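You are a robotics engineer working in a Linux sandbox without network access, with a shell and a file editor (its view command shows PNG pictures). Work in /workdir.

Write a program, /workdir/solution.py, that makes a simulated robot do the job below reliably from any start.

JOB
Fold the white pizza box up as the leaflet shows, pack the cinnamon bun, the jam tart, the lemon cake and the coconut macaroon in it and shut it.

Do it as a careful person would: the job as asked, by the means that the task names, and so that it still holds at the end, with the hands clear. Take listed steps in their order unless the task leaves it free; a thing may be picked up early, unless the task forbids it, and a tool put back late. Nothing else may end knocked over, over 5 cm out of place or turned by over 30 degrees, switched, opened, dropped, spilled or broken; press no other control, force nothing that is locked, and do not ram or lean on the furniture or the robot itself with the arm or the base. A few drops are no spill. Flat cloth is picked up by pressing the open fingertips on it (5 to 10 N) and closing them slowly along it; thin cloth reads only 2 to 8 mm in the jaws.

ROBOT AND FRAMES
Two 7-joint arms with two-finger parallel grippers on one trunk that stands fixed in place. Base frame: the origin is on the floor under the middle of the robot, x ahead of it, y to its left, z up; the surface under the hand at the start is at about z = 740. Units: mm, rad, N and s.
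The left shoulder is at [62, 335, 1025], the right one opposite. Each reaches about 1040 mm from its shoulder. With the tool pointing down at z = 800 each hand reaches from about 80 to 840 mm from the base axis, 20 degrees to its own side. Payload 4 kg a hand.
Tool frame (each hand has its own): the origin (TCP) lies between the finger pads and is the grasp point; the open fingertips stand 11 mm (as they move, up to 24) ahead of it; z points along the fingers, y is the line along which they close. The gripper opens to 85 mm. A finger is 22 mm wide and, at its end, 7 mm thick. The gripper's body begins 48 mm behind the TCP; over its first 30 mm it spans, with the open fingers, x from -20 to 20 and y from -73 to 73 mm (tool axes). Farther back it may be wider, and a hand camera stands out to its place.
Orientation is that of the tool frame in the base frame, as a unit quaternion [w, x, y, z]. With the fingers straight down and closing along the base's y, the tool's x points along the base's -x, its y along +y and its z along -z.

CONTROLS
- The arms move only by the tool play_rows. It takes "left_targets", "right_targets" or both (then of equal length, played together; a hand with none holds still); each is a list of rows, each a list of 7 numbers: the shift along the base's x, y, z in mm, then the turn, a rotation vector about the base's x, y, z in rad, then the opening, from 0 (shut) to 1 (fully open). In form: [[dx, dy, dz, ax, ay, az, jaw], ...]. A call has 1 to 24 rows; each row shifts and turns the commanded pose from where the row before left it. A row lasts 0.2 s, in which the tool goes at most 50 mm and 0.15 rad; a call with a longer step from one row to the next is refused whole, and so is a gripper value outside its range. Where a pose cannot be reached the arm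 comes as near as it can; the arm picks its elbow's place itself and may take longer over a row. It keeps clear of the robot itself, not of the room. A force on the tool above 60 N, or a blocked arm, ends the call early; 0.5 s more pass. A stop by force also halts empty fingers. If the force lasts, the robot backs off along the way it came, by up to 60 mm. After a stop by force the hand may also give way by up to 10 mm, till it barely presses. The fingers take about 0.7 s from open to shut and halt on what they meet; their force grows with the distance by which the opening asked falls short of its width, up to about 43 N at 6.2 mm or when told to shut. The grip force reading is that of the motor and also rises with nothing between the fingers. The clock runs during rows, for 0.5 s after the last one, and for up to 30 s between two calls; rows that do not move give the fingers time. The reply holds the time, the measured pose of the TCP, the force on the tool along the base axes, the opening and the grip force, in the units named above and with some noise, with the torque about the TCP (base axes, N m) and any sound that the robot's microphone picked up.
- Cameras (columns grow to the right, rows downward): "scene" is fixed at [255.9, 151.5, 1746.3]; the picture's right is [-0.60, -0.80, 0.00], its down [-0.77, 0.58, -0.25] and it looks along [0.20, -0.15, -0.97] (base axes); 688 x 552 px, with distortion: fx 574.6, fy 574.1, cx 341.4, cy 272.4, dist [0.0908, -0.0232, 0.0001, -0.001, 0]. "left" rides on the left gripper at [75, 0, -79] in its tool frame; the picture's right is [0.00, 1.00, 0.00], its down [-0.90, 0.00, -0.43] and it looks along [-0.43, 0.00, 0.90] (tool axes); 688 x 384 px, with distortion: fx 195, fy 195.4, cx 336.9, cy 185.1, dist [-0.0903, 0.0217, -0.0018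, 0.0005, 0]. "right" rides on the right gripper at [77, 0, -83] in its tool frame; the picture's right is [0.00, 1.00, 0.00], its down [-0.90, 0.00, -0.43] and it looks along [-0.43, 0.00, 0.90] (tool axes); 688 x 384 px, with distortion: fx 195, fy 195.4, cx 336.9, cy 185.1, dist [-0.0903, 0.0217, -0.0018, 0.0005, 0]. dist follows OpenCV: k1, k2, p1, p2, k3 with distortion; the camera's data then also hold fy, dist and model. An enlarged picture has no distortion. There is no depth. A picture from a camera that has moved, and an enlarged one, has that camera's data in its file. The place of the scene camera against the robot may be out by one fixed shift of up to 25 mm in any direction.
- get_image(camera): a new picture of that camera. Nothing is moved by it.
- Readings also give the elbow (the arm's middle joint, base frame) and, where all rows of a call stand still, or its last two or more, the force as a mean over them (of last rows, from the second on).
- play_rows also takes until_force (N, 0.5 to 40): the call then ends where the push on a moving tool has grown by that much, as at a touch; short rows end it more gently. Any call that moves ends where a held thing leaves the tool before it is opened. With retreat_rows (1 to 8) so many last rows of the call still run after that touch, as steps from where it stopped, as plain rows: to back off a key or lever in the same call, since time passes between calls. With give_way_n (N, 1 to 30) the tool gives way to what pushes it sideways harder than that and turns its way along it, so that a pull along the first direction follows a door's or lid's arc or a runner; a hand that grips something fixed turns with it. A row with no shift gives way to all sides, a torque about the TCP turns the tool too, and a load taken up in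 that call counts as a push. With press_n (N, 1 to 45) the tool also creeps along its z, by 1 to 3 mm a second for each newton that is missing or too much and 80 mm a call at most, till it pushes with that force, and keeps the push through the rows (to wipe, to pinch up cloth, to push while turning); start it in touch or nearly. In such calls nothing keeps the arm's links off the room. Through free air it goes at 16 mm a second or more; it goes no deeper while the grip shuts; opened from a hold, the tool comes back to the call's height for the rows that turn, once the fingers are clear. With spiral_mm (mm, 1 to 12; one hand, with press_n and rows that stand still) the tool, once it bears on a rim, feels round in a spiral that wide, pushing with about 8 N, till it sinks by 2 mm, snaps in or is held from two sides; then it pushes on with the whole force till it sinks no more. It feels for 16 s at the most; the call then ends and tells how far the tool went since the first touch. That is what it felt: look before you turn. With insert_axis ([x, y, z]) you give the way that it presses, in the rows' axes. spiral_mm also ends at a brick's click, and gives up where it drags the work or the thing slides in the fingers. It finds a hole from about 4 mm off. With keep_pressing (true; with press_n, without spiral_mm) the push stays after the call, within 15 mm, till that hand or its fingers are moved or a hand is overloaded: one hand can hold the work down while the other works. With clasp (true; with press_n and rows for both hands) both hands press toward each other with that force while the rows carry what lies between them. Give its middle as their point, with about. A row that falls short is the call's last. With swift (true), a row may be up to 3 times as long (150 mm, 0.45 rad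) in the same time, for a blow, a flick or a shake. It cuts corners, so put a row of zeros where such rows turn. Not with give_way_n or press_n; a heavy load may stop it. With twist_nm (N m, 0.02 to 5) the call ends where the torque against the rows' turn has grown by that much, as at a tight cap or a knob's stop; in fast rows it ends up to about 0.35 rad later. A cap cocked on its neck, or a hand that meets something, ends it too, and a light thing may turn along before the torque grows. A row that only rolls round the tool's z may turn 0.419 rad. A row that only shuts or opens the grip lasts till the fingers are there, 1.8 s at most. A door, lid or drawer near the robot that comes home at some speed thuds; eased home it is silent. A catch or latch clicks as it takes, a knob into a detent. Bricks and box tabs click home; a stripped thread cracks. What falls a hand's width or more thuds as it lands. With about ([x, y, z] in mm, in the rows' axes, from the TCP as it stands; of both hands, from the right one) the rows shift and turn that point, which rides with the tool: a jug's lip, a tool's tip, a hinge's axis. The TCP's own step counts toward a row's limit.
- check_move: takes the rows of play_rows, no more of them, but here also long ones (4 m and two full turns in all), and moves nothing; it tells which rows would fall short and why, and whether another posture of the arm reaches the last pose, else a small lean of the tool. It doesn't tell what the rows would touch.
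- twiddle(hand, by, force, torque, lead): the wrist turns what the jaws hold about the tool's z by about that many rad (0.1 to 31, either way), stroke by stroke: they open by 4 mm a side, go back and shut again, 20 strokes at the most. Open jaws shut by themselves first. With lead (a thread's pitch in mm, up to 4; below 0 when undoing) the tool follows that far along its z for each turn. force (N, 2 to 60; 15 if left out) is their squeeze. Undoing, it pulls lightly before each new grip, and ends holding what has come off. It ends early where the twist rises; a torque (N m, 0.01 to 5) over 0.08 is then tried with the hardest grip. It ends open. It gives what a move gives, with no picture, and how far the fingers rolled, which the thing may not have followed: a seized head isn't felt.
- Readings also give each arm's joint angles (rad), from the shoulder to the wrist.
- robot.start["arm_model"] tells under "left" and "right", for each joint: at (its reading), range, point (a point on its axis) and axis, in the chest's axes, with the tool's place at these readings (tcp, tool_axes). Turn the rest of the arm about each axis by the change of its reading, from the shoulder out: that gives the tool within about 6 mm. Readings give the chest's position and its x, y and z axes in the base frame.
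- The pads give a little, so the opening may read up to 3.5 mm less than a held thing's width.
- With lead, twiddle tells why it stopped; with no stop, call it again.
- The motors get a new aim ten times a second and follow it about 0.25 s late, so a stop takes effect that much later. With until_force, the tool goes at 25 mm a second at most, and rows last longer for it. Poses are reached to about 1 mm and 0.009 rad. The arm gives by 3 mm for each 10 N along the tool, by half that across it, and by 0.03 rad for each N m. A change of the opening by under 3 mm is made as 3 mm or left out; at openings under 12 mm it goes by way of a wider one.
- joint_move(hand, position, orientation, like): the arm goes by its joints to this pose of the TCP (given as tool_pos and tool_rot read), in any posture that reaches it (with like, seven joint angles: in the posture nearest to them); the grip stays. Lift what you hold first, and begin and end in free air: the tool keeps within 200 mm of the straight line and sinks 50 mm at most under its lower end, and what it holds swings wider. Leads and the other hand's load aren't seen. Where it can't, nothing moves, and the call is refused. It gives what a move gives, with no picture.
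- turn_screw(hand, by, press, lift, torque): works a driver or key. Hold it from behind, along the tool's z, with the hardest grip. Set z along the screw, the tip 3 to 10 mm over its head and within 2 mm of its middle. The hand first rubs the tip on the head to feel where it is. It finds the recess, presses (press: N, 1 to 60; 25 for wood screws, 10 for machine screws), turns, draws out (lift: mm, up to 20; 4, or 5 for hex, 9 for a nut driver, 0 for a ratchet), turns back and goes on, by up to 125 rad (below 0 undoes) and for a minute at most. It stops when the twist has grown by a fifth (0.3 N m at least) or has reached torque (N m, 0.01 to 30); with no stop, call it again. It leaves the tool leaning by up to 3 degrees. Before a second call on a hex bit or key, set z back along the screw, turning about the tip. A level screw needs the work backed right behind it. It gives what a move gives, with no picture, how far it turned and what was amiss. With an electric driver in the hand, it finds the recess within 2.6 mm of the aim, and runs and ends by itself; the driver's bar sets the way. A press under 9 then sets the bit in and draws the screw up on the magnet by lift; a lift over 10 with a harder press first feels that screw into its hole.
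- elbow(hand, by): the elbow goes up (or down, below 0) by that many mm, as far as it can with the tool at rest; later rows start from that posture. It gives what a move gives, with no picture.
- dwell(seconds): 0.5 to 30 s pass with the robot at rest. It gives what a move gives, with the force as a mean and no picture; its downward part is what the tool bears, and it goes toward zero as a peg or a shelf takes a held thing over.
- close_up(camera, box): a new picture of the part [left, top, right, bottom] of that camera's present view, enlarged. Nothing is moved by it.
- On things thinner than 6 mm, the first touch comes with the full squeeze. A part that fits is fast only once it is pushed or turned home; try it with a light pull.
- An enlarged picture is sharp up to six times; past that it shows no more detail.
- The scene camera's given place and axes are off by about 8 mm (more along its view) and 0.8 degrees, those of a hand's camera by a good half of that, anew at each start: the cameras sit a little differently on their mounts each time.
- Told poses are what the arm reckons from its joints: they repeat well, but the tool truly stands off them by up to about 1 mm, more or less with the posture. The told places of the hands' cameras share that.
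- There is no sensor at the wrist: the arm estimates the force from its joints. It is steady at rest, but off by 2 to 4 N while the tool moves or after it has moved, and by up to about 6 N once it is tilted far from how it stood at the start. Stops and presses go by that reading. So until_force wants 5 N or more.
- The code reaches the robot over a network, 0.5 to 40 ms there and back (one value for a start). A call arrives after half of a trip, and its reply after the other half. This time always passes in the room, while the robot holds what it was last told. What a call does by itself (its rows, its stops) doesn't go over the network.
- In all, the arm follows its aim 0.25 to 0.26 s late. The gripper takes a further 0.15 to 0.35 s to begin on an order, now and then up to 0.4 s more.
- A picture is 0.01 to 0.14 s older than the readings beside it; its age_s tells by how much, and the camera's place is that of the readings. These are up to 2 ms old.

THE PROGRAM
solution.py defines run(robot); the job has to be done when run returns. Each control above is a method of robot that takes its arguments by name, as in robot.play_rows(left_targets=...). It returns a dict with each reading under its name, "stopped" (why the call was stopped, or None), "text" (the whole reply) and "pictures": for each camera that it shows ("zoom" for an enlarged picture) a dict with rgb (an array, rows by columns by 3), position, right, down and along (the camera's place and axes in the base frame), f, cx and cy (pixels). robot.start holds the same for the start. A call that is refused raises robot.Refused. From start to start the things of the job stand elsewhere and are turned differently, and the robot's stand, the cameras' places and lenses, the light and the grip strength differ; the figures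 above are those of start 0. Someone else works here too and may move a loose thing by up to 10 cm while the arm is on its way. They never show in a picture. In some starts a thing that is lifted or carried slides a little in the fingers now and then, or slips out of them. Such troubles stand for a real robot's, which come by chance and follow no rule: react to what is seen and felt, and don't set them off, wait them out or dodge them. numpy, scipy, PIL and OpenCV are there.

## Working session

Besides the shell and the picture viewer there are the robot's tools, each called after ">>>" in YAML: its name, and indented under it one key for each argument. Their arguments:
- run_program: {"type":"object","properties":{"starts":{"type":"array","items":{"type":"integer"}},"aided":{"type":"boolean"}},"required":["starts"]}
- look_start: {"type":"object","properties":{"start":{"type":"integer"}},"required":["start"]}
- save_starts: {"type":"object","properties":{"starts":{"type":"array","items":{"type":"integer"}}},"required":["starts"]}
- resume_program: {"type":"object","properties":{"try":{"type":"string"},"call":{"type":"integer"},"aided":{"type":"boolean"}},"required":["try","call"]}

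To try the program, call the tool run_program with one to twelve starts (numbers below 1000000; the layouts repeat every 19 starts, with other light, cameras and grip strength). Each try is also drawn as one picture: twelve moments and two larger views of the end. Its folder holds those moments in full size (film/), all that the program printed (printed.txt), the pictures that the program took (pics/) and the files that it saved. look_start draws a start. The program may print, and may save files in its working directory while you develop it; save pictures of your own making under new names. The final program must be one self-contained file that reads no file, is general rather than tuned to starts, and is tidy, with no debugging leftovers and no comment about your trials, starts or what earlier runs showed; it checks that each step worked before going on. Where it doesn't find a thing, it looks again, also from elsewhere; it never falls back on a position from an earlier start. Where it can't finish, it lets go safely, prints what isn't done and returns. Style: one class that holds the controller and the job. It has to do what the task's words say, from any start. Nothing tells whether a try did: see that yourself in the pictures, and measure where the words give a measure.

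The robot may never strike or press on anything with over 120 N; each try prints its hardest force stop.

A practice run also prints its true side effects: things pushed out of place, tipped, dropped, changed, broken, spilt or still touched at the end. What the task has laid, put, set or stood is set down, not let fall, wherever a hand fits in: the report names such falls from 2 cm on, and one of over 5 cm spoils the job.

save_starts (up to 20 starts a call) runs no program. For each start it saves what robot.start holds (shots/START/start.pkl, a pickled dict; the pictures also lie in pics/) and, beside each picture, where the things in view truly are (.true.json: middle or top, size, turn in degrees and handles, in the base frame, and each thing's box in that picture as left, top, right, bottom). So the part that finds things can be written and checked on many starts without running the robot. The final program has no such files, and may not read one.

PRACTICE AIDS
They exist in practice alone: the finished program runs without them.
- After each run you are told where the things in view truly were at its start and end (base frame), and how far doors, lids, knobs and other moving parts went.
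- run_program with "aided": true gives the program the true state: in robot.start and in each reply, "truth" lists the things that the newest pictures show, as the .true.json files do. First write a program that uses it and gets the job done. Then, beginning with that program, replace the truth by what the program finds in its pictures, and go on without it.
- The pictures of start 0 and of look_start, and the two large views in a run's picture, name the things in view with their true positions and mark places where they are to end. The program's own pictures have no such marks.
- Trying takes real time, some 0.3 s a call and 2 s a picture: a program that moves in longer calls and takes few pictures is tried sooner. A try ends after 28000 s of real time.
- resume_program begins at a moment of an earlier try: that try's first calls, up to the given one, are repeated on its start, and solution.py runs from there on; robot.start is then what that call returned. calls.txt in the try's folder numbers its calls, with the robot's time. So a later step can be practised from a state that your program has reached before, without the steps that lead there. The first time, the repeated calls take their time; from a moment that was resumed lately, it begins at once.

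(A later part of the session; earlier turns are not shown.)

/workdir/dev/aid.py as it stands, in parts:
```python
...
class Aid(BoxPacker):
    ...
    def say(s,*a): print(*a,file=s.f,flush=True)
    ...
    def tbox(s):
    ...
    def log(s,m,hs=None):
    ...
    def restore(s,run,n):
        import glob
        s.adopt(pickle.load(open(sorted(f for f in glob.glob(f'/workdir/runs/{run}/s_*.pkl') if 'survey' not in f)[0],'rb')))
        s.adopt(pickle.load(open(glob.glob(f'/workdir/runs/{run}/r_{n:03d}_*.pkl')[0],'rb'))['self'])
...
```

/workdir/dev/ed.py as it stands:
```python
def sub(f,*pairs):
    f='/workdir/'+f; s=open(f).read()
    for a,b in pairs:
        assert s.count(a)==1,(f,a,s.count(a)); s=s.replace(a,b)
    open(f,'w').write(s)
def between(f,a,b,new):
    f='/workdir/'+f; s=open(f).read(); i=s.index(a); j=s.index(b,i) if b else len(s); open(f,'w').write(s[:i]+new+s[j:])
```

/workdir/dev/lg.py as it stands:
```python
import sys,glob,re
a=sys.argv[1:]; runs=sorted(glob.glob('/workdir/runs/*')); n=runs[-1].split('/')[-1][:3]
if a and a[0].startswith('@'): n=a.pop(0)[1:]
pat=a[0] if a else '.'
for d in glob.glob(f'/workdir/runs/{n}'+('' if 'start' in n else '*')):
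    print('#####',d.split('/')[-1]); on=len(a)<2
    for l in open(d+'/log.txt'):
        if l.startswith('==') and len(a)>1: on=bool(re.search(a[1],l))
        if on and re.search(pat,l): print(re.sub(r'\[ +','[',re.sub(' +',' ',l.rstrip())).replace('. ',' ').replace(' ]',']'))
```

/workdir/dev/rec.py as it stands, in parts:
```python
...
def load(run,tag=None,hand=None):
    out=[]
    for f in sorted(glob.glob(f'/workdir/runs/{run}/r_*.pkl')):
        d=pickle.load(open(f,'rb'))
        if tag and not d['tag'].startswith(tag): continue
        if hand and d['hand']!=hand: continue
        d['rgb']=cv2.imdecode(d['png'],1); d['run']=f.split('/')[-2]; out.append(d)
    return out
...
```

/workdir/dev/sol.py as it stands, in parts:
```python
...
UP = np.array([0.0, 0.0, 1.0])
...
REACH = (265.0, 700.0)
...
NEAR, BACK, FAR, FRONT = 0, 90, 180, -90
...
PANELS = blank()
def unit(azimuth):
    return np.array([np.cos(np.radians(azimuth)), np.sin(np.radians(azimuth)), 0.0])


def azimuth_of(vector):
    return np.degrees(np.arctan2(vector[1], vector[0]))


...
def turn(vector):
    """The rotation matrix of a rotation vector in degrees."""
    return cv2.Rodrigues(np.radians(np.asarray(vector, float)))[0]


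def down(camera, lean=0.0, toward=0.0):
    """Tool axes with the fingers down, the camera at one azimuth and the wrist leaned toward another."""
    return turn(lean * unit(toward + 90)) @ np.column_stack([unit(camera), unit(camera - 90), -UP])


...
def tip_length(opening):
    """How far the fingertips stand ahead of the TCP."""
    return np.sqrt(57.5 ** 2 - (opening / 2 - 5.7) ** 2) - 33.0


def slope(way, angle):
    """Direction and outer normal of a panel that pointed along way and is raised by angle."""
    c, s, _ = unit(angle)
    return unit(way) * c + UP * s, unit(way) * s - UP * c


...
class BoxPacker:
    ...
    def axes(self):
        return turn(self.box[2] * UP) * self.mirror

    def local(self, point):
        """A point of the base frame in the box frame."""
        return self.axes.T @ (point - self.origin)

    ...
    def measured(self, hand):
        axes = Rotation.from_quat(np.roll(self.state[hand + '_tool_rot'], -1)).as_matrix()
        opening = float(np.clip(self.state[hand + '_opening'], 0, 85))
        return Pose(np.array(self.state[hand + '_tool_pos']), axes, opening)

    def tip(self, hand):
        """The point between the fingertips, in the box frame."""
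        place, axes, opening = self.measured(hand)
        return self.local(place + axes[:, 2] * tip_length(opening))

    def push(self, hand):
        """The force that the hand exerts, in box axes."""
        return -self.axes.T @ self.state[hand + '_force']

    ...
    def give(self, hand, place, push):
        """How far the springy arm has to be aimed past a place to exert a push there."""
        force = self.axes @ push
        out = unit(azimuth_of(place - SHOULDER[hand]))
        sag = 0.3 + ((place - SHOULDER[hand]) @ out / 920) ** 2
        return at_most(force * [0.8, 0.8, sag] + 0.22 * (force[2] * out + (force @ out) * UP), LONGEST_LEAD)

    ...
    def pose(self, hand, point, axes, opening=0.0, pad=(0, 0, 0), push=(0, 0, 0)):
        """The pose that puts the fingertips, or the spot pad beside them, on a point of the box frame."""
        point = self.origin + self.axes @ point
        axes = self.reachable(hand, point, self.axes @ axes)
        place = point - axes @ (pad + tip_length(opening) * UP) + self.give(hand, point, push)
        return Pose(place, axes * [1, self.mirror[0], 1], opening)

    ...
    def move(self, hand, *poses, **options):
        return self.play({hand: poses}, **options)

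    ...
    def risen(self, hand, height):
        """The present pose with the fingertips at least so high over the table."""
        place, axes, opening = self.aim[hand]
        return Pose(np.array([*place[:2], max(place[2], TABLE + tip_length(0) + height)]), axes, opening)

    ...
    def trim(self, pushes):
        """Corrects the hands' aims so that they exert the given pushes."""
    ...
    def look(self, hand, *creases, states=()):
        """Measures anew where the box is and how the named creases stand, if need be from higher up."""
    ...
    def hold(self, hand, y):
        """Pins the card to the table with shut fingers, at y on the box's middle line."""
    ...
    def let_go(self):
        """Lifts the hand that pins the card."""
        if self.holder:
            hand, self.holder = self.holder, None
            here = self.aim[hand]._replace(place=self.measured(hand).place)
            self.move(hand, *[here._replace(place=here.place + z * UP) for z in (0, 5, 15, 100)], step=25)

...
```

```bash
cd /workdir && for s in 18 47 49 60 61 67 70 72 74; do echo "# $s: $(grep -c ' push ' runs/048_start$s/log.txt)"; python3 dev/lg.py @048_start$s '^ \|' | awk 'NF<28' | cut -c1-150 | tail -n +2; done; python3 dev/lg.py @048_start18 'wide|close|hover|!' pack | cut -c1-150
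```

```text
# 18: 14
 |3 r37 N6 T-10
 |-0 r47 N13 T-10 |-0 r47 N15 T-4 |5 r33 N2 T-5
 |-0 r48 N9 T-7 |0 r48 N11 T-3 |4 r40 N3 T-3
 |-0 r47 N11 T-9 |4 r38 N3 T-8
 |-0 r47 N14 T-11 |-0 r46 N16 T-5 |5 r33 N3 T-5
 |1 r46 N12 T-9 |1 r46 N11 T-3 |6 r37 N1 T-1
 |1 r39 N12 T-10 |1 r39 N12 T-1 |5 r38 N10 T3 |10 r38 N10 T5 |16 r38 N10 T6 |29 r33 N3 T1
# 47: 10
 |-0 r36 N12 T-14 |1 r31 N5 T-4 |11 r25 N1 T1
 |1 r27 N7 T-12
 |-0 r37 N9 T-19 |2 r31 N3 T-8
# 49: 7
# 60: 8
 |1 r38 N10 T-13 |4 r34 N7 T-4 |9 r29 N3 T2
# 61: 7
# 67: 7
# 70: 7
# 72: 7
# 74: 7
##### 048_start18
498 wide cinnamon bun 0.90 [-101.3 524.9] err[2 -0.1]
501 close cinnamon bun 0.90 [-103.3 525] err[0 0.]
504 hover cinnamon bun 0.85 [-105.2 526] err[-2 1.1]
 ! 505 play_rows ['pack_all', 'pack', 'pick'] ["stopped in row 14 (left hand): the force on the tool changed by as much as was asked; the commanded po
519 close cinnamon bun 0.70 [-31.1 26.1] err[0.3 -0.6]
521 wide jam tart 0.99 [-24.4 563.7] err[1 1.]
524 close jam tart 0.98 [-25.5 562.8] err[0 0.]
527 hover jam tart 0.88 [-24.5 560.7] err[0.9 -2]
 ! 528 play_rows ['pack_all', 'pack', 'pick'] ["stopped in row 14 (left hand): the force on the tool changed by as much as was asked; the commanded po
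 ! 529 play_rows ['pack_all', 'pack', 'pick'] ['stopped in row 12 (left hand): the held thing left the tool; the commanded pose is now the measured on
544 close jam tart 0.95 [28 -27.] err[0.6 -1.4]
547 wide lemon cake 0.69 [-61.1 456.5] err[4.1 3.9]
550 close lemon cake 0.81 [-62.2 452.6] err[3 -0.1]
553 hover lemon cake 0.83 [-66.3 451.7] err[-1 -1.]
 ! 554 play_rows ['pack_all', 'pack', 'pick'] ["stopped in row 15 (left hand): the force on the tool changed by as much as was asked; the commanded po
568 close lemon cake 0.99 [27.9 27] err[0.7 -0.3]
570 wide coconut macaroon 0.61 [7.4 485.2] err[-3.1 -1.9]
573 close coconut macaroon 1.21 [10.5 487.1] err[0 0.]
576 hover coconut macaroon 1.08 [7.4 485.2] err[-3.1 -1.9]
 ! 577 play_rows ['pack_all', 'pack', 'pick'] ["stopped in row 14 (left hand): the force on the tool changed by as much as was asked; the commanded po
 ! 578 play_rows ['pack_all', 'pack', 'pick'] ['stopped in row 12 (left hand): the held thing left the tool; the commanded pose is now the measured on
593 close coconut macaroon 0.88 [-26 -27.1] err[-0.4 -2.1]
```

```bash
cd /workdir && ls runs/048_start73 | grep -E '^r_0(8|9)'; cat > dev/e1.py <<'EOF'
class D(Aid):
    def probe(s,hand,name,y,lean=12,opening=56,gr=6):
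        panel=PANELS[name]; out=unit(panel.way); hinge=np.array([panel.hinge[0],y,0]); axes=down(BACK,lean,panel.way)
        pad=np.array([0,opening/2*np.sign(axes[:,1]@out),0])
        at=lambda r,h,push=(0,0,0): s.pose(hand,hinge+r*out+h*UP,axes,opening,pad,push)
        R=panel.length; g=-gr*UP
        s.move(hand,s.risen(hand,80),at(R+8,80),at(R+8,8))
        for p in (at(R+8,4),at(R+8,0),at(R+8,0,g),at(R+4,0,g),at(R,0,g),at(R-2,0,g-2*out),at(R-2,0,g-5*out),at(R-2,0,g-8*out),at(R-2,0,g-12*out)):
            s.move(hand,p,step=4); m=s.measured(hand); A=s.axes.T@m.axes; B=s.axes.T@p.axes
            c=s.tip(hand)+A@pad-hinge; a=s.local(p.place)+B@(pad+tip_length(opening)*UP)-hinge
            s.say(f'aim r{a@out:.1f} z{a[2]:.1f} is r{c@out:.1f} z{c[2]:.1f} P{s.push(hand)} lean{np.degrees(-A[:2,2])}/{np.degrees(-B[:2,2])} w{m.opening}')
        s.say(s.state[hand+'_joint angles']); s.log('end'); s.move(hand,at(R+8,30),step=10)
def run(robot):
    s=D(robot); s.restore('048_start73',90)
    s.probe('right',('side',1),5)
EOF
cat dev/sol.py dev/aid.py dev/e1.py > solution.py
```

```text
r_081_r.pkl
r_084_l.pkl
r_089_l.pkl
r_090_r.pkl
r_096_l.pkl
r_097_r.pkl
r_099_l.pkl
```

>>> resume_program:
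  try: "048_start73"
  call: 90

```text
start 73: the program ran to its end; ended at 177 s after 11 calls; force stops 0; side effects: cake box is still touched; picture: runs/049_start73/film.png
truly, at the start (base frame, mm): white pizza box middle [328.0, -187.0, 741.0], turned -154.0 degrees; cinnamon bun middle [423.0, 121.0, 759.0], turned 115.0 degrees; white pizza box inside top [328.0, -188.0, 743.0], turned -154.0 degrees; jam tart middle [387.0, 197.0, 759.0], turned -165.0 degrees; lemon cake middle [347.0, 85.0, 760.0], turned -85.0 degrees; coconut macaroon middle [311.0, 161.0, 761.0], turned -5.0 degrees; white pizza box left lid wing middle [501.0, -337.0, 741.0], turned to 0.0 degrees (shut 90.0, open 0.0); white pizza box lid middle [418.0, -373.0, 741.0], turned to 0.0 degrees (shut 90.0, open 0.0); white pizza box left back ear middle [465.0, -238.0, 741.0], turned to 0.0 degrees (shut 90.0, open 0.0); white pizza box lid flap middle [460.0, -460.0, 741.0], turned to 0.0 degrees (shut 90.0, open 0.0); white pizza box back wall middle [374.0, -282.0, 741.0], turned to -0.0 degrees (shut 90.0, open 0.0); white pizza box right lid wing middle [337.0, -416.0, 741.0], turned to 0.0 degrees (shut 90.0, open 0.0); white pizza box left side middle [419.0, -143.0, 741.0], turned to -0.0 degrees (shut 90.0, open 0.0); white pizza box right back ear middle [283.0, -326.0, 741.0], turned to 0.0 degrees (shut 90.0, open 0.0); small cake board middle [367.0, 141.0, 744.0], turned -65.0 degrees; small red t-shirt middle [673.0, -551.0, 772.0], its own corners (two of the hem, then the upper outer ends) [[594.0, -555.0, 741.0], [666.0, -547.0, 741.0], [722.0, -649.0, 741.0], [618.0, -474.0, 741.0]], the middle of its top edge [757.0, -573.0, 745.0], 20% lying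 open
truly, at the end (base frame, mm): white pizza box middle [416.0, -158.0, 741.0], turned 180.0 degrees; cinnamon bun middle [423.0, 121.0, 759.0], turned 115.0 degrees; white pizza box inside top [416.0, -160.0, 743.0], turned 180.0 degrees; jam tart middle [387.0, 197.0, 759.0], turned -165.0 degrees; lemon cake middle [347.0, 85.0, 760.0], turned -85.0 degrees; coconut macaroon middle [311.0, 161.0, 761.0], turned -5.0 degrees; white pizza box right side middle [315.0, -158.0, 741.0], turned to -0.0 degrees (shut 90.0, open 0.0); white pizza box front wall middle [417.0, -52.0, 742.0], turned to 0.0 degrees (shut 90.0, open 0.0); white pizza box left side middle [493.0, -158.0, 766.0], turned to 90.0 degrees (shut 90.0, open 0.0); white pizza box wall top middle [417.0, -24.0, 742.0], turned to -0.0 degrees (shut 90.0, open 0.0); white pizza box left front ear middle [512.0, -57.0, 766.0], turned to -40.1 degrees (shut 90.0, open 0.0); white pizza box right back ear middle [315.0, -263.0, 742.0], turned to 0.3 degrees (shut 90.0, open 0.0); white pizza box right front ear middle [316.0, -50.0, 742.0], turned to 0.0 degrees (shut 90.0, open 0.0); white pizza box inner wall middle [417.0, 4.0, 742.0], turned to -0.0 degrees (shut 90.0, open 0.0); white pizza box back wall middle [416.0, -264.0, 741.0], turned to 0.0 degrees (shut 90.0, open 0.0); white pizza box left back ear middle [511.0, -257.0, 766.0], turned to -40.1 degrees (shut 90.0, open 0.0)
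truly, parts that move: white pizza box left lid wing turns from 90 (shut) to 0 (open) degrees: 0 at the start, 0 to 0 on the way, 0 at the end; white pizza box lid turns from 90 (shut) to 0 (open) degrees: 0 at the start, 0 to 0 on the way, -0 at the end; white pizza box left back ear turns from 90 (shut) to 0 (open) degrees: 0 at the start, -74.1 to 0 on the way, -40.1 at the end; white pizza box lid flap turns from 90 (shut) to 0 (open) degrees: 0 at the start, 0 to 0 on the way, 0 at the end; white pizza box back wall turns from 90 (shut) to 0 (open) degrees: -0 at the start, -0 to -0 on the way, 0 at the end; white pizza box right lid wing turns from 90 (shut) to 0 (open) degrees: 0 at the start, 0 to 0 on the way, 0 at the end; white pizza box left side turns from 90 (shut) to 0 (open) degrees: -0 at the start, -0 to 159.5 on the way, 90 at the end; white pizza box right back ear turns from 90 (shut) to 0 (open) degrees: 0 at the start, 0 to 0.3 on the way, 0.3 at the end
```

```bash
cd /workdir && python3 dev/lg.py
```

```text
##### 049_start73
aim r57.3 z4.0 is r58.0 z4.4 P[0.7 -1.2 -0.5] lean[7.4 -3.6]/[7.3 -3.7] w56.4
aim r57.3 z0.0 is r57.7 z0.6 P[0.3 -2.7 -3.7] lean[7.2 -3.8]/[7.3 -3.7] w56.4
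aim r58.3 z-2.4 is r59.2 z0.2 P[-1 -1 -7.5] lean[7.2 -3.4]/[7.3 -3.7] w56.8
aim r54.3 z-2.4 is r56.8 z0.7 P[-3.2 -0.3 -8.3] lean[7.3 -3.2]/[7.6 -3.3] w57.1
aim r50.3 z-2.4 is r53.5 z0.7 P[-3.7 0.3 -7.8] lean[7.4 -2.8]/[8 -3.] w57.1
aim r46.8 z-2.0 is r49.6 z0.5 P[-4.1 0.5 -8] lean[7.4 -2.7]/[8 -3.] w57.1
aim r44.4 z-1.5 is r46.9 z0.5 P[-3.9 -1.1 -7.8] lean[7.4 -2.9]/[8 -3.] w57.1
aim r42.0 z-1.0 is r44.7 z1.3 P[-3.8 0.2 -5.5] lean[7.6 -2.9]/[8 -3.] w56.8
aim r38.8 z-0.3 is r42.1 z2.9 P[-4.6 -0.5 -9.3] lean[7.4 -2.8]/[8 -3.] w57.1
[0.792, 0.564, 0.14, 2.377, 0.312, 0.143, -2.552]
100 end l[2 -32 6.1] P[0 -1 -27] r[90.8 5 6.5] P[-5 -1 -9] w57.1/3.8 box(-0.9,1.1,0.1)
```

```bash
cd /workdir && python3 - <<'EOF'
import pickle
s=pickle.load(open('shots/4/start.pkl','rb')); m=s['arm_model']['right']
print(m if not isinstance(m,dict) else {k:v for k,v in m.items()})
EOF
sed -i "s/^    s.probe('right',('side',1),5)/    global REACH; REACH=(200,700); s.probe('right',('side',1),5); s.lift_edge('right',('side',1),5,11.5)/" dev/e1.py; cat dev/sol.py dev/aid.py dev/e1.py > solution.py
```

```text
{'at': [-0.54332, 0.54751, -1.24599, 1.39923, 0.5147, 1.55299, 2.48168], 'range': [[-3.05433, 3.05433], [-2.19911, 2.19911], [-3.05433, 3.05433], [0.03491, 2.53073], [-3.05433, 3.05433], [-2.04204, 2.04204], [-3.05433, 3.05433]], 'point': [[60.0, -330.0, -128.4], [57.2, -334.6, 0.0], [147.7, -396.7, 179.6], [238.1, -448.9, 362.4], [399.1, -316.4, 361.8], [482.5, -251.1, 359.9], [482.2, -250.8, 192.4]], 'axis': [[0.0, 0.0, 1.0], [0.517, 0.856, 0.0], [-0.4456, 0.2691, -0.8538], [-0.5277, 0.6915, 0.4933], [-0.7886, -0.6146, 0.018], [-0.6147, 0.7888, 0.0014], [0.0009, -0.001, 1.0]], 'slides': [False, False, False, False, False, False, False], 'tcp': [482.1, -250.7, 50.4], 'tool_axes': [[-1.0,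 -0.0022, 0.0009], [-0.0022, 1.0, 0.001], [-0.0009, 0.001, -1.0]]}
```

>>> resume_program:
  try: "048_start73"
  call: 90

```text
start 73: the program ran to its end; ended at 193 s after 27 calls; force stops 0; side effects: cake box is still touched; picture: runs/050_start73/film.png
truly, at the start (base frame, mm): white pizza box middle [328.0, -187.0, 741.0], turned -154.0 degrees; cinnamon bun middle [423.0, 121.0, 759.0], turned 115.0 degrees; white pizza box inside top [328.0, -188.0, 743.0], turned -154.0 degrees; jam tart middle [387.0, 197.0, 759.0], turned -165.0 degrees; lemon cake middle [347.0, 85.0, 760.0], turned -85.0 degrees; coconut macaroon middle [311.0, 161.0, 761.0], turned -5.0 degrees; white pizza box left lid wing middle [501.0, -337.0, 741.0], turned to 0.0 degrees (shut 90.0, open 0.0); white pizza box lid middle [418.0, -373.0, 741.0], turned to 0.0 degrees (shut 90.0, open 0.0); white pizza box left back ear middle [465.0, -238.0, 741.0], turned to 0.0 degrees (shut 90.0, open 0.0); white pizza box lid flap middle [460.0, -460.0, 741.0], turned to 0.0 degrees (shut 90.0, open 0.0); white pizza box back wall middle [374.0, -282.0, 741.0], turned to -0.0 degrees (shut 90.0, open 0.0); white pizza box right lid wing middle [337.0, -416.0, 741.0], turned to 0.0 degrees (shut 90.0, open 0.0); white pizza box left side middle [419.0, -143.0, 741.0], turned to -0.0 degrees (shut 90.0, open 0.0); white pizza box right back ear middle [283.0, -326.0, 741.0], turned to 0.0 degrees (shut 90.0, open 0.0); small cake board middle [367.0, 141.0, 744.0], turned -65.0 degrees; small red t-shirt middle [673.0, -551.0, 772.0], its own corners (two of the hem, then the upper outer ends) [[594.0, -555.0, 741.0], [666.0, -547.0, 741.0], [722.0, -649.0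, 741.0], [618.0, -474.0, 741.0]], the middle of its top edge [757.0, -573.0, 745.0], 20% lying open
truly, at the end (base frame, mm): white pizza box middle [420.0, -157.0, 741.0], turned -179.0 degrees; white pizza box inside top [420.0, -159.0, 743.0], turned -179.0 degrees; lemon cake middle [347.0, 85.0, 760.0], turned -85.0 degrees; coconut macaroon middle [311.0, 161.0, 761.0], turned -5.0 degrees; white pizza box front wall middle [418.0, -51.0, 742.0], turned to 0.1 degrees (shut 90.0, open 0.0); white pizza box right side middle [321.0, -159.0, 752.0], turned to 24.8 degrees (shut 90.0, open 0.0); white pizza box left side middle [496.0, -155.0, 766.0], turned to 90.0 degrees (shut 90.0, open 0.0); white pizza box wall top middle [417.0, -23.0, 742.0], turned to -0.0 degrees (shut 90.0, open 0.0); white pizza box left front ear middle [513.0, -55.0, 766.0], turned to -40.1 degrees (shut 90.0, open 0.0); white pizza box right front ear middle [319.0, -52.0, 752.0], turned to 0.0 degrees (shut 90.0, open 0.0); white pizza box inner wall middle [416.0, 5.0, 742.0], turned to -0.0 degrees (shut 90.0, open 0.0); white pizza box right back ear middle [323.0, -265.0, 752.0], turned to 0.3 degrees (shut 90.0, open 0.0); white pizza box back wall middle [422.0, -263.0, 741.0], turned to 0.0 degrees (shut 90.0, open 0.0); white pizza box left back ear middle [516.0, -254.0, 766.0], turned to -40.1 degrees (shut 90.0, open 0.0); white pizza box right lid wing middle [333.0, -369.0, 742.0], turned to 0.0 degrees (shut 90.0, open 0.0); white pizza box lid middle [424.0, -364.0, 742.0], turned to -0.0 degrees (shut 90.0, open 0.0)
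truly, parts that move: white pizza box left lid wing turns from 90 (shut) to 0 (open) degrees: 0 at the start, 0 to 0 on the way, 0 at the end; white pizza box lid turns from 90 (shut) to 0 (open) degrees: 0 at the start, 0 to 0 on the way, -0 at the end; white pizza box left back ear turns from 90 (shut) to 0 (open) degrees: 0 at the start, -40.1 to 0 on the way, -40.1 at the end; white pizza box lid flap turns from 90 (shut) to 0 (open) degrees: 0 at the start, 0 to 0 on the way, 0 at the end; white pizza box back wall turns from 90 (shut) to 0 (open) degrees: -0 at the start, -0 to -0 on the way, 0 at the end; white pizza box right lid wing turns from 90 (shut) to 0 (open) degrees: 0 at the start, 0 to 0 on the way, 0 at the end; white pizza box left side turns from 90 (shut) to 0 (open) degrees: -0 at the start, -0 to 90 on the way, 90 at the end; white pizza box right back ear turns from 90 (shut) to 0 (open) degrees: 0 at the start, 0 to 0.3 on the way, 0.3 at the end
```

```bash
cd /workdir && python3 dev/lg.py
```

```text
##### 050_start73
aim r57.3 z4.0 is r57.7 z4.1 P[0.8 -0.5 -1.1] lean[11.6 -0.1]/[11.9 -0] w56.4
aim r57.3 z-0.0 is r57.1 z0.5 P[2 -0.6 -3.6] lean[11.6 -0.1]/[11.9 -0] w56.4
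aim r58.3 z-2.4 is r58.8 z-0.1 P[-0.5 0.3 -7.1] lean[11.4 0]/[11.9 -0] w56.8
aim r54.3 z-2.4 is r56.6 z0.4 P[-2.8 1.3 -8.8] lean[11.1 0]/[11.9 -0] w56.8
aim r50.3 z-2.4 is r54.2 z0.3 P[-5 1.2 -10.1] lean[10.9 -0.1]/[11.9 -0] w57.1
aim r46.8 z-2.0 is r49.5 z0.6 P[-4.1 -0.3 -8.2] lean[11 -0.1]/[11.9 -0] w57.1
aim r44.4 z-1.5 is r47.0 z0.3 P[-3.3 0.4 -7.8] lean[11 -0.1]/[11.9 -0] w57.1
aim r42.0 z-1.0 is r45.8 z0.5 P[-6.2 1.4 -5.8] lean[11 -0.1]/[11.9 -0] w57.5
aim r38.8 z-0.3 is r44.9 z0.4 P[-7.4 1.8 -3.5] lean[10.8 -0.1]/[11.9 -0] w57.5
[0.878, 0.565, 0.243, 2.47, 0.281, -0.026, -2.532]
100 end l[1.4 -32.3 6.2] P[1 0 -28] r[93.9 6.2 5.7] P[-7 2 -4] w57.5/4.0 box(-0.9,1.1,0.1)
105 push l[1.2 -32.3 6.2] P[3 0 -31] r[93.1 5.8 5.8] P[-11 1 -6] w58.1/6.4 box(-0.9,1.1,0.1)
 |-0 r44 N11 T-7 |2 r44 N11 T-0 |7 r44 N11 T1 |12 r43 N10 T3 |18 r43 N10 T4 |23 r43 N11 T3 |34 r43 N11 T5 |44 r44 N12 T5 |54 r44 N11 T5 |65 r45 N12 T6
117 see lift_edge 0.72 mv4 err(-2.6,-0.0,1.3)
```

```bash
cd /workdir && python3 dev/lg.py @048_start18 ' push |^ \||slid|==' | cut -c1-130 | head -42; python3 dev/lg.py @048_start47 ' push |^ \||slid' 'front|lid' | cut -c1-130
```

```text
##### 048_start18
== survey call 0 t 0.0
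== fold_sides call 30 t 59.5
42 push l[-86 8.7 8] P[5 -1 -11] w57.6/4.9 r[0 -30.1 6.4] P[-4 1 -32] box(-0.4,0.2,0.1)
 |3 r37 N6 T-10
52 push l[-96.4 8 5.6] P[13 -2 -10] w58.0/8.3 r[-0 -30.2 6.4] P[-4 1 -31] box(-0.8,0.2,-0.1)
 |-0 r47 N13 T-10 |-0 r47 N15 T-4 |5 r33 N2 T-5
64 push l[-96.9 7.9 5.7] P[9 -2 -7] w57.6/4.9 r[-0.8 -30 6.3] P[-2 1 -34] box(-0.3,-0.0,0.1)
 |-0 r48 N9 T-7 |0 r48 N11 T-3 |4 r40 N3 T-3
76 push l[-96.1 7.9 5.8] P[11 -1 -9] w58.5/7.2 r[-0.7 -30.6 6.3] P[-1 -1 -31] box(-0.4,-0.4,0.0)
 |-0 r47 N11 T-9 |4 r38 N3 T-8
87 push l[-96 7.5 5.8] P[14 -3 -11] w58.5/9.2 r[-0.7 -30.2 6.2] P[-3 -1 -32] box(-0.2,0.0,0.1)
 |-0 r47 N14 T-11 |-0 r46 N16 T-5 |5 r33 N3 T-5
99 push l[-96.8 6.6 5.8] P[8 0 -9] w58.0/6.1 r[-1.2 -30.4 6.5] P[-2 -1 -31] box(-0.4,-0.2,0.0)
 |0 r48 N8 T-9 |0 r47 N11 T-3 |3 r47 N9 T0 |6 r47 N9 T2 |12 r46 N9 T4 |15 r46 N8 T5 |21 r46 N8 T6 |27 r46 N8 T6 |36 r46 N7 T6 |46 
135 slid [372.4 -204.8 14.2] [412.4 -214.8 0] l[-114.9 -16.5 19.3] P[-3 -3 2] w2.7/35.4 box(-35.1,-19.4,-14.3) fS90 fFE-39 fBE-39
138 see slide_box 0.95 mv1 err(0.4,0.1,-0.2)
151 push l[95.6 5.4 6.3] P[-12 0 -9] w58.0/6.7 r[0.9 -29.1 6.5] P[2 1 -32] box(-0.4,0.2,0.0)
 |1 r46 N12 T-9 |1 r46 N11 T-3 |6 r37 N1 T-1
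163 push l[95.7 5.5 6.2] P[-14 0 -10] w58.0/6.6 r[1 -29.7 6.5] P[4 0 -31] box(-0.8,-0.0,-0.1)
 |0 r47 N14 T-10 |1 r46 N14 T-5 |2 r47 N13 T1 |6 r46 N12 T3 |10 r46 N12 T4 |15 r46 N12 T6 |19 r46 N12 T7 |26 r45 N13 T7 |37 r46 N1
== fold_ears call 195 t 316.7
== fold_front call 248 t 419.5
255 push l[1.1 32.5 7] P[0 -4 -32] r[-1.4 -155.1 5.9] P[0 13 -14] w58.0/8.6 box(0.1,-0.3,0.0) fFE90
 |0 r45 N13 T-14 |0 r45 N11 T-5 |3 r45 N10 T-0 |9 r45 N11 T0 |14 r45 N12 T1 |19 r44 N12 T1 |25 r45 N12 T2 |35 r45 N12 T3 |44 r46 N
322 slid [412 -213.8 -1.1] [392 -123.8 -30] r[59 21.4 20.2] P[0 2 -2] w9.5/26.1 box(21.5,90.5,-28.8) WT77 IW104
325 see slide_box 0.88 mv1 err(0.1,0.5,0.4)
347 slid [391.2 -123.1 -29.5] [391.2 -223.1 0] r[-87.9 -155.3 19.6] P[0 -1 -1] w9.5/26.0 box(-49.3,-87.3,29.3)
350 see slide_box 0.81 mv1 err(-0.2,-0.2,0.2)
== fold_back call 350 t 608.4
362 push l[-0.5 294.2 6.5] P[0 -11 -6] w57.6/5.7 r[0.8 167.2 6.4] P[-1 5 -33] box(-0.6,-0.6,-0.0)
 |1 r38 N11 T-6 |2 r38 N12 T2 |8 r38 N9 T3 |14 r38 N10 T5 |20 r38 N11 T5 |26 r38 N11 T5 |39 r38 N12 T5 |52 r39 N11 T5 |63 r40 N12 
== fold_lid call 398 t 684.4
405 push l[83.6 206.2 6.3] P[-11 1 -11] w57.1/5.5 r[1 167.2 6.4] P[4 1 -31] box(0.1,-0.8,-0.2 tilt1) FL62
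 |1 r39 N12 T-10 |1 r39 N12 T-1 |5 r38 N10 T3 |10 r38 N10 T5 |16 r38 N10 T6 |29 r33 N3 T1
420 push l[82.9 206.1 6] P[-14 0 -11] w58.0/7.9 r[0.9 167.3 6.5] P[3 1 -34] box(-0.6,-0.6,-0.0 tilt1)
 |1 r38 N14 T-11 |1 r38 N14 T-2 |4 r38 N12 T1 |11 r37 N11 T4 |17 r36 N13 T6 |24 r36 N12 T9 |37 r36 N13 T10 |49 r37 N12 T11 |64 r38
447 push l[-84.1 207.5 5.6] P[11 0 -11] w58.0/7.0 r[1.6 167.3 6.5] P[-3 0 -31] box(0.0,-0.7,-0.1 tilt2) nW96
 |-0 r39 N11 T-11 |0 r38 N14 T-4 |3 r38 N12 T1 |8 r37 N11 T3 |14 r37 N9 T6 |20 r37 N10 T6 |27 r37 N10 T6 |39 r37 N10 T6 |52 r38 N1
== pack_all call 495 t 852.0
== shut call 593 t 1030.3
600 push l[1.7 19.2 84] P[-3 -1 -5] r[0.5 -92.3 32.5] P[0 0 -1] box(0.1,-0.1,0.1) BW91 LID62
##### 048_start47
175 push l[-2.7 -155.1 6.3] P[0 11 -10] w58.8/6.7 r[0.3 28.5 6.5] P[0 -3 -32] box(0.1,-0.7,0.1) fFE88
 |1 r45 N11 T-10 |1 r45 N12 T-4 |1 r45 N11 T0 |7 r45 N11 T1 |12 r44 N12 T2 |17 r45 N11 T2 |23 r45 N11 T3 |34 r45 N11 T4 |44 r46 N1
234 slid [486.8 -201.4 175.7] [446.8 -221.4 183] l[47.5 -56.1 17.1] P[1 0 1] w9.6/19.4 box(38.3,22.0,7.1) WT88 IW92
237 see slide_box 0.90 mv1 err(0.0,0.9,-0.1)
294 push l[-0.8 168.2 7.2] P[2 0 -27] r[81.1 201.3 5.7] P[-12 0 -14] w58.8/7.1 box(0.8,-0.7,0.3 tilt1) FL62
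 |-0 r36 N12 T-14 |1 r31 N5 T-4 |11 r25 N1 T1
306 push l[-1 168.5 7.1] P[1 2 -28] r[71.4 202.8 6.3] P[-7 0 -12] w58.1/4.0 box(0.6,-0.5,0.2 tilt1)
 |1 r27 N7 T-12
316 push l[-1 168.6 7.2] P[0 3 -28] r[81.5 201 5.6] P[-9 1 -19] w58.8/8.1 box(0.4,-0.6,0.1 tilt1)
 |-0 r37 N9 T-19 |2 r31 N3 T-8
327 push l[-1 168.5 7] P[0 5 -29] r[83.1 200.7 3.3] P[-12 -1 -16] w58.8/7.7 box(0.2,-0.7,0.0 tilt1)
 |-4 r38 N11 T-16 |-3 r38 N13 T-6 |2 r38 N11 T0 |8 r38 N10 T3 |13 r37 N10 T4 |22 r36 N11 T4 |28 r36 N11 T4 |43 r36 N10 T5 |56 r36 
354 push l[-1 168.7 7.2] P[-3 2 -28] r[-83.7 200.7 5.7] P[12 0 -14] w58.5/6.0 box(0.0,-0.5,0.2 tilt1) nW95
 |-0 r39 N12 T-14 |0 r39 N15 T-6 |2 r38 N14 T-1 |7 r38 N12 T2 |14 r38 N11 T3 |19 r38 N12 T4 |26 r38 N9 T4 |37 r39 N10 T4 |49 r39 N
```

```bash
cd /workdir && ls runs/048_start18 | grep -E '^r_03'; cat > dev/sweep.py <<'EOF'
import itertools
class D(Aid):
    def trial(s,hand,name,y,force=11.5,lean=12,side=0,yaw=0,gr=6,opening=56,rise=4):
        panel=PANELS[name]; out=unit(panel.way); hinge=np.array([panel.hinge[0],y,0])
        axes=turn(side*unit(0))@down(BACK+yaw,lean,panel.way)
        pad=np.array([0,opening/2*np.sign(axes[:,1]@out),0])
        at=lambda r,h,push=(0,0,0): s.pose(hand,hinge+r*out+h*UP,axes,opening,pad,push)
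        R=panel.length+11*abs(np.sin(np.radians(yaw))); g=-gr*UP
        s.move(hand,at(R+8,12),at(R+8,8),step=10)
        s.move(hand,at(R+8,0,g),at(R,0,g),at(R-2,0,g-8*out),step=4)
        for _ in range(2):
            g[2]=min(g[2],s.push(hand)[2]); s.trim({hand:g-force*out,s.holder:force/4*out-32*UP})
        tr=''; ok=False
        for _ in range(14):
            c=s.tip(hand)+axes@pad-hinge; a=azimuth_of((c@out,c[2])); along,under=slope(panel.way,a); N=-s.push(hand)@along
            tr+=f'|{c[2]:.1f} r{c@along:.1f} N{N:.0f} T{-s.push(hand)@under:.0f}'
            if N<.35*force or c@along<R-9: break
            if a>7: ok=True; break
            st=s.give(hand,s.aim[hand].place,.7*(N-force)*along)-s.axes@slope(panel.way,a+3)[1]*rise
            s.move(hand,s.aim[hand]._replace(place=s.aim[hand].place+st),step=3)
        t=tr.split('|')
        s.say(f"F{force} L{lean} S{side} Y{yaw} G{gr} R{rise} {'ok' if ok else 'FAIL'} {t[1]} |{len(t)-1}| {t[-1]}")
        s.move(hand,at(c@out,c[2]+3),at(R+10,14),step=15)
        return ok
EOF
cat dev/sweep.py > dev/e1.py; cat >> dev/e1.py <<'EOF'
def run(robot):
    global REACH; REACH=(200,740)
    s=D(robot); s.restore('048_start18',38); s.look('left')
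    for lean in (12,8,4,16):
        for side,yaw in ((0,0),(2,0),(-2,0),(5,0),(-5,0),(0,8),(0,-8),(3,15)):
            s.trial('left',('side',-1),5,lean=lean,side=side,yaw=yaw)
        s.look('left')
EOF
cat dev/sol.py dev/aid.py dev/e1.py > solution.py
```

```text
r_030_r.pkl
r_032_r.pkl
r_037_l.pkl
r_038_r.pkl
```

>>> resume_program:
  try: "048_start18"
  call: 38

```text
start 18: the program ran to its end; ended at 327 s after 209 calls; force stops 0; side effects: cake box is still touched; cake box left dust is still touched; picture: runs/051_start18/film.png
truly, at the start (base frame, mm): white pizza box middle [382.0, -202.0, 741.0], turned 11.0 degrees; cinnamon bun middle [509.0, 250.0, 759.0], turned 133.0 degrees; white pizza box inside top [382.0, -201.0, 743.0], turned 11.0 degrees; jam tart middle [452.0, 312.0, 759.0], turned -147.0 degrees; lemon cake middle [448.0, 193.0, 760.0], turned -67.0 degrees; coconut macaroon middle [390.0, 254.0, 761.0], turned 13.0 degrees; small cake board middle [450.0, 252.0, 744.0], turned -47.0 degrees; white pizza box right back ear middle [461.0, -79.0, 741.0], turned to 0.0 degrees (shut 90.0, open 0.0); white pizza box back wall middle [362.0, -98.0, 741.0], turned to -0.0 degrees (shut 90.0, open 0.0); white pizza box right lid wing middle [431.0, 22.0, 741.0], turned to 0.0 degrees (shut 90.0, open 0.0); white pizza box right side middle [481.0, -183.0, 741.0], turned to -0.0 degrees (shut 90.0, open 0.0); white pizza box lid middle [342.0, 1.0, 741.0], turned to 0.0 degrees (shut 90.0, open 0.0); white pizza box left back ear middle [263.0, -118.0, 741.0], turned to 0.0 degrees (shut 90.0, open 0.0); white pizza box left lid wing middle [252.0, -13.0, 741.0], turned to 0.0 degrees (shut 90.0, open 0.0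); white pizza box lid flap middle [323.0, 96.0, 741.0], turned to 0.0 degrees (shut 90.0, open 0.0); pizza box leaflet middle [757.0, -156.0, 873.0], turned -78.0 degrees
truly, at the end (base frame, mm): white pizza box middle [353.0, -210.0, 741.0], turned 23.0 degrees; cinnamon bun middle [509.0, 250.0, 759.0], turned 133.0 degrees; white pizza box inside top [352.0, -208.0, 743.0], turned 23.0 degrees; jam tart middle [452.0, 312.0, 759.0], turned -147.0 degrees; lemon cake middle [448.0, 193.0, 760.0], turned -67.0 degrees; coconut macaroon middle [390.0, 254.0, 761.0], turned 13.0 degrees; white pizza box right side middle [446.0, -170.0, 741.0], turned to -0.0 degrees (shut 90.0, open 0.0); white pizza box front wall middle [395.0, -307.0, 742.0], turned to 0.1 degrees (shut 90.0, open 0.0); white pizza box wall top middle [406.0, -333.0, 742.0], turned to -0.0 degrees (shut 90.0, open 0.0); white pizza box right back ear middle [405.0, -73.0, 742.0], turned to 0.0 degrees (shut 90.0, open 0.0); white pizza box right front ear middle [488.0, -269.0, 742.0], turned to 0.0 degrees (shut 90.0, open 0.0); white pizza box left side middle [260.0, -249.0, 742.0], turned to 0.0 degrees (shut 90.0, open 0.0); white pizza box inner wall middle [417.0, -358.0, 742.0], turned to -0.0 degrees (shut 90.0, open 0.0); white pizza box left front ear middle [302.0, -348.0, 742.0], turned to 0.0 degrees (shut 90.0, open 0.0); white pizza box back wall middle [311.0, -112.0, 742.0], turned to 0.0 degrees (shut 90.0, open 0.0); white pizza box left back ear middle [219.0, -152.0, 742.0], turned to 0.0 degrees (shut 90.0, open 0.0)
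truly, parts that move: white pizza box right back ear turns from 90 (shut) to 0 (open) degrees: 0 at the start, 0 to 0 on the way, 0 at the end; white pizza box back wall turns from 90 (shut) to 0 (open) degrees: -0 at the start, -0 to -0 on the way, 0 at the end; white pizza box right lid wing turns from 90 (shut) to 0 (open) degrees: 0 at the start, 0 to 0 on the way, 0 at the end; white pizza box right side turns from 90 (shut) to 0 (open) degrees: -0 at the start, -0 to 11.9 on the way, -0 at the end; white pizza box lid turns from 90 (shut) to 0 (open) degrees: 0 at the start, 0 to 0 on the way, 0 at the end; white pizza box left back ear turns from 90 (shut) to 0 (open) degrees: 0 at the start, 0 to 0 on the way, 0 at the end; white pizza box left lid wing turns from 90 (shut) to 0 (open) degrees: 0 at the start, 0 to 0 on the way, 0 at the end; white pizza box lid flap turns from 90 (shut) to 0 (open) degrees: 0 at the start, 0 to 0 on the way, 0 at the end
```

```bash
cd /workdir && python3 dev/lg.py
```

```text
##### 051_start18
40 see run 0.94 mv1 err(0.3,-0.4,-0.0)
F11.5 L12 S0 Y0 G6 R4 ok 0.2 r46.0 N10 T-6 |4| 5.9 r44.2 N11 T2
F11.5 L12 S2 Y0 G6 R4 ok 0.0 r44.3 N11 T-5 |4| 6.2 r42.0 N10 T4
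F11.5 L12 S-2 Y0 G6 R4 FAIL 2.8 r36.9 N7 T-10 |1| 2.8 r36.9 N7 T-10
F11.5 L12 S5 Y0 G6 R4 FAIL 0.8 r42.1 N11 T-7 |3| 2.6 r40.1 N11 T1
F11.5 L12 S-5 Y0 G6 R4 FAIL 0.9 r39.9 N10 T-7 |1| 0.9 r39.9 N10 T-7
F11.5 L12 S0 Y8 G6 R4 FAIL 2.3 r38.9 N6 T-13 |1| 2.3 r38.9 N6 T-13
F11.5 L12 S0 Y-8 G6 R4 FAIL 0.1 r41.0 N9 T-9 |1| 0.1 r41.0 N9 T-9
F11.5 L12 S3 Y15 G6 R4 FAIL -0.0 r43.3 N10 T-8 |2| 0.3 r43.0 N12 T-2
91 see run 0.84 mv7 err(7.7,0.6,3.2) BAD
F11.5 L8 S0 Y0 G6 R4 ok -0.2 r47.1 N10 T-7 |5| 9.3 r45.2 N11 T5
F11.5 L8 S2 Y0 G6 R4 ok 0.3 r45.3 N10 T-8 |4| 5.5 r42.1 N10 T3
F11.5 L8 S-2 Y0 G6 R4 FAIL 2.4 r38.3 N5 T-10 |1| 2.4 r38.3 N5 T-10
F11.5 L8 S5 Y0 G6 R4 FAIL 0.5 r42.7 N10 T-8 |4| 4.2 r39.1 N9 T2
F11.5 L8 S-5 Y0 G6 R4 FAIL 0.7 r39.9 N7 T-10 |1| 0.7 r39.9 N7 T-10
F11.5 L8 S0 Y8 G6 R4 FAIL 0.3 r41.3 N8 T-7 |1| 0.3 r41.3 N8 T-7
F11.5 L8 S0 Y-8 G6 R4 FAIL -0.2 r39.9 N7 T-10 |1| -0.2 r39.9 N7 T-10
F11.5 L8 S3 Y15 G6 R4 FAIL -0.2 r42.4 N8 T-7 |1| -0.2 r42.4 N8 T-7
143 see run 0.89 mv8 err(15.6,1.7,6.8) BAD
 ! 149 play_rows ['<module>', 'run', 'trial'] ['stopped in row 1 (left hand): the held thing left the tool; the commanded pose is now the measured one']
F11.5 L4 S0 Y0 G6 R4 FAIL -0.5 r48.0 N11 T-6 |4| 4.8 r38.8 N9 T2
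F11.5 L4 S2 Y0 G6 R4 FAIL -0.2 r39.3 N9 T-8 |1| -0.2 r39.3 N9 T-8
F11.5 L4 S-2 Y0 G6 R4 FAIL 0.2 r39.0 N9 T-8 |1| 0.2 r39.0 N9 T-8
F11.5 L4 S5 Y0 G6 R4 FAIL 0.4 r39.3 N9 T-7 |1| 0.4 r39.3 N9 T-7
F11.5 L4 S-5 Y0 G6 R4 FAIL 0.7 r39.1 N10 T-8 |1| 0.7 r39.1 N10 T-8
F11.5 L4 S0 Y8 G6 R4 FAIL -0.3 r41.4 N9 T-8 |1| -0.3 r41.4 N9 T-8
F11.5 L4 S0 Y-8 G6 R4 FAIL -0.1 r38.9 N7 T-7 |1| -0.1 r38.9 N7 T-7
F11.5 L4 S3 Y15 G6 R4 FAIL -0.2 r42.1 N9 T-5 |1| -0.2 r42.1 N9 T-5
191 see run 0.85 mv9 err(24.6,1.5,9.6) BAD
F11.5 L16 S0 Y0 G6 R4 ok 0.4 r47.8 N11 T-7 |4| 6.4 r46.1 N10 T4
F11.5 L16 S2 Y0 G6 R4 ok 0.8 r46.3 N11 T-7 |4| 6.9 r45.3 N11 T3
F11.5 L16 S-2 Y0 G6 R4 FAIL 3.1 r39.3 N8 T-12 |1| 3.1 r39.3 N8 T-12
F11.5 L16 S5 Y0 G6 R4 ok 1.5 r45.4 N11 T-7 |4| 6.7 r43.2 N9 T4
F11.5 L16 S-5 Y0 G6 R4 ok 1.4 r43.1 N10 T-9 |4| 6.6 r42.3 N11 T3
F11.5 L16 S0 Y8 G6 R4 FAIL 1.8 r43.0 N8 T-11 |2| 3.3 r39.3 N7 T-8
F11.5 L16 S0 Y-8 G6 R4 FAIL 2.4 r41.2 N7 T-9 |1| 2.4 r41.2 N7 T-9
F11.5 L16 S3 Y15 G6 R4 FAIL 2.3 r43.3 N7 T-8 |2| 3.2 r38.9 N6 T-6
247 see run 0.92 mv6 err(29.7,4.8,12.2) BAD
```

```bash
cd /workdir && python3 - <<'EOF'
import sys; sys.path.insert(0,'dev')
from ed import *
between('dev/sweep.py',"        t=tr.split('|')",None,'''        print(force,lean,side,yaw,tr,file=open('tr.txt','a'))
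        s.move(hand,at(c@out,c[2]+3),at(R+10,14),step=15)
        s.box=s.tbox()
        if np.linalg.norm(s.tip(s.holder)[:2]-(0,y-35))>8: h=s.holder; s.let_go(); s.hold(h,y-35); s.move(hand,s.risen(hand,80),at(R+8,80))
        return '.' if ok else 'X' if tr.count('|')==1 else 'l'
    def grid(s,hand,name,y,leans,sides,yaws,**k):
        for lean in leans:
            s.say('lean',lean,'sides',sides)
            for yaw in yaws: s.say(f'yaw {yaw:3d}',''.join([s.trial(hand,name,y,lean=lean,side=side,yaw=yaw,**k) for side in sides]))
''')
EOF
cat dev/sweep.py > dev/e1.py; cat >> dev/e1.py <<'EOF'
def run(robot):
    global REACH; REACH=(200,740)
    s=D(robot); s.restore('048_start18',38); s.look('left')
    s.grid('left',('side',-1),5,(12,16),(-8,-5,-3,-1.5,0,1.5,3,5,8),(-5,-2,-.7,0,.7,2,5),force=10.5)
EOF
cat dev/sol.py dev/aid.py dev/e1.py > solution.py
```

```text
(no output)
```

>>> resume_program:
  try: "048_start18"
  call: 38
  aided: true

```text
start 18: the program crashed; ended at 221 s after 126 calls; force stops 0; side effects: cake box is still touched; picture: runs/052_start18/film.png
truly, at the start (base frame, mm): white pizza box middle [382.0, -202.0, 741.0], turned 11.0 degrees; cinnamon bun middle [509.0, 250.0, 759.0], turned 133.0 degrees; white pizza box inside top [382.0, -201.0, 743.0], turned 11.0 degrees; jam tart middle [452.0, 312.0, 759.0], turned -147.0 degrees; lemon cake middle [448.0, 193.0, 760.0], turned -67.0 degrees; coconut macaroon middle [390.0, 254.0, 761.0], turned 13.0 degrees; small cake board middle [450.0, 252.0, 744.0], turned -47.0 degrees; white pizza box right back ear middle [461.0, -79.0, 741.0], turned to 0.0 degrees (shut 90.0, open 0.0); white pizza box back wall middle [362.0, -98.0, 741.0], turned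 to -0.0 degrees (shut 90.0, open 0.0); white pizza box right lid wing middle [431.0, 22.0, 741.0], turned to 0.0 degrees (shut 90.0, open 0.0); white pizza box right side middle [481.0, -183.0, 741.0], turned to -0.0 degrees (shut 90.0, open 0.0); white pizza box lid middle [342.0, 1.0, 741.0], turned to 0.0 degrees (shut 90.0, open 0.0); white pizza box left back ear middle [263.0, -118.0, 741.0], turned to 0.0 degrees (shut 90.0, open 0.0); white pizza box left lid wing middle [252.0, -13.0, 741.0], turned to 0.0 degrees (shut 90.0, open 0.0); white pizza box lid flap middle [323.0, 96.0, 741.0], turned to 0.0 degrees (shut 90.0, open 0.0); pizza box leaflet middle [757.0, -156.0, 873.0], turned -78.0 degrees
truly, at the end (base frame, mm): white pizza box middle [364.0, -206.0, 741.0], turned 20.0 degrees; white pizza box inside top [364.0, -205.0, 743.0], turned 20.0 degrees; lemon cake middle [448.0, 193.0, 760.0], turned -67.0 degrees; coconut macaroon middle [390.0, 254.0, 761.0], turned 13.0 degrees; white pizza box right side middle [460.0, -172.0, 741.0], turned to 0.0 degrees (shut 90.0, open 0.0); white pizza box front wall middle [400.0, -306.0, 742.0], turned to 0.1 degrees (shut 90.0, open 0.0); white pizza box wall top middle [410.0, -333.0, 742.0], turned to -0.0 degrees (shut 90.0, open 0.0); white pizza box right back ear middle [424.0, -73.0, 742.0], turned to 0.0 degrees (shut 90.0, open 0.0); white pizza box right front ear middle [496.0, -273.0, 742.0], turned to 0.1 degrees (shut 90.0, open 0.0); white pizza box left side middle [269.0, -241.0, 742.0], turned to 0.0 degrees (shut 90.0, open 0.0); white pizza box inner wall middle [419.0, -359.0, 742.0], turned to -0.0 degrees (shut 90.0, open 0.0); white pizza box left front ear middle [306.0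, -342.0, 742.0], turned to 0.0 degrees (shut 90.0, open 0.0); white pizza box back wall middle [329.0, -106.0, 741.0], turned to 0.0 degrees (shut 90.0, open 0.0); white pizza box left back ear middle [234.0, -141.0, 742.0], turned to 0.0 degrees (shut 90.0, open 0.0); white pizza box right lid wing middle [379.0, 22.0, 742.0], turned to 0.0 degrees (shut 90.0, open 0.0); white pizza box lid middle [294.0, -11.0, 741.0], turned to -0.0 degrees (shut 90.0, open 0.0)
truly, parts that move: white pizza box right back ear turns from 90 (shut) to 0 (open) degrees: 0 at the start, 0 to 0 on the way, 0 at the end; white pizza box back wall turns from 90 (shut) to 0 (open) degrees: -0 at the start, -0 to -0 on the way, 0 at the end; white pizza box right lid wing turns from 90 (shut) to 0 (open) degrees: 0 at the start, 0 to 0 on the way, 0 at the end; white pizza box right side turns from 90 (shut) to 0 (open) degrees: -0 at the start, -0 to 8.7 on the way, 0 at the end; white pizza box lid turns from 90 (shut) to 0 (open) degrees: 0 at the start, 0 to 0 on the way, -0 at the end; white pizza box left back ear turns from 90 (shut) to 0 (open) degrees: 0 at the start, 0 to 0 on the way, 0 at the end; white pizza box left lid wing turns from 90 (shut) to 0 (open) degrees: 0 at the start, 0 to 0 on the way, 0 at the end; white pizza box lid flap turns from 90 (shut) to 0 (open) degrees: 0 at the start, 0 to 0 on the way, 0 at the end
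Traceback (most recent call last):
  File "solution.py", line 1599, in run
    s.grid('left',('side',-1),5,(12,16),(-8,-5,-3,-1.5,0,1.5,3,5,8),(-5,-2,-.7,0,.7,2,5),force=10.5)
    ~~~~~~^^^^^^^^^^^^^^^^^^^^^^^^^^^^^^^^^^^^^^^^^^^^^^^^^^^^^^^^^^^^^^^^^^^^^^^^^^^^^^^^^^^^^^^^^^
  File "solution.py", line 1595, in grid
    for yaw in yaws: s.say(f'yaw {yaw:3d}',''.join([s.trial(hand,name,y,lean=lean,side=side,yaw=yaw,**k) for side in sides]))
                                 ^^^^^^^^
ValueError: Unknown format code 'd' for object of type 'float'
```

```bash
cd /workdir && grep -E '^(lean|yaw|FAIL)' $(ls -d runs/* | tail -1)/log.txt
```

```text
lean 12 sides (-8, -5, -3, -1.5, 0, 1.5, 3, 5, 8)
yaw  -5 .....XXX.
yaw  -2 ...l.XXX.
```

```bash
cd /workdir && sed -i 's/{yaw:3d}/{yaw:4.1f}/' dev/sweep.py; cat dev/sweep.py > dev/e1.py; cat >> dev/e1.py <<'EOF'
def run(robot):
    global REACH; REACH=(200,740)
    s=D(robot); s.restore('048_start18',38); s.look('left')
    S=(-8,-5,-3,-1.5,0,1.5,3,5,8)
    for k,(lean,yaw) in enumerate([(12,0),(12,-2),(12,2),(12,2),(12,5),(12,5),(6,3),(6,3),(6,-3),(6,-3),(16,3),(16,-3)]):
        name=('side',(-1,1)[k%2]); s.say('lean',name)
        s.move('left',s.risen('left',80),s.pose('left',(name[1]*110,5,80),down(BACK),56))
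        s.grid('left',name,5,(lean,),S,(yaw,),force=10.5)
EOF
cat dev/sol.py dev/aid.py dev/e1.py > solution.py
```

```text
(no output)
```

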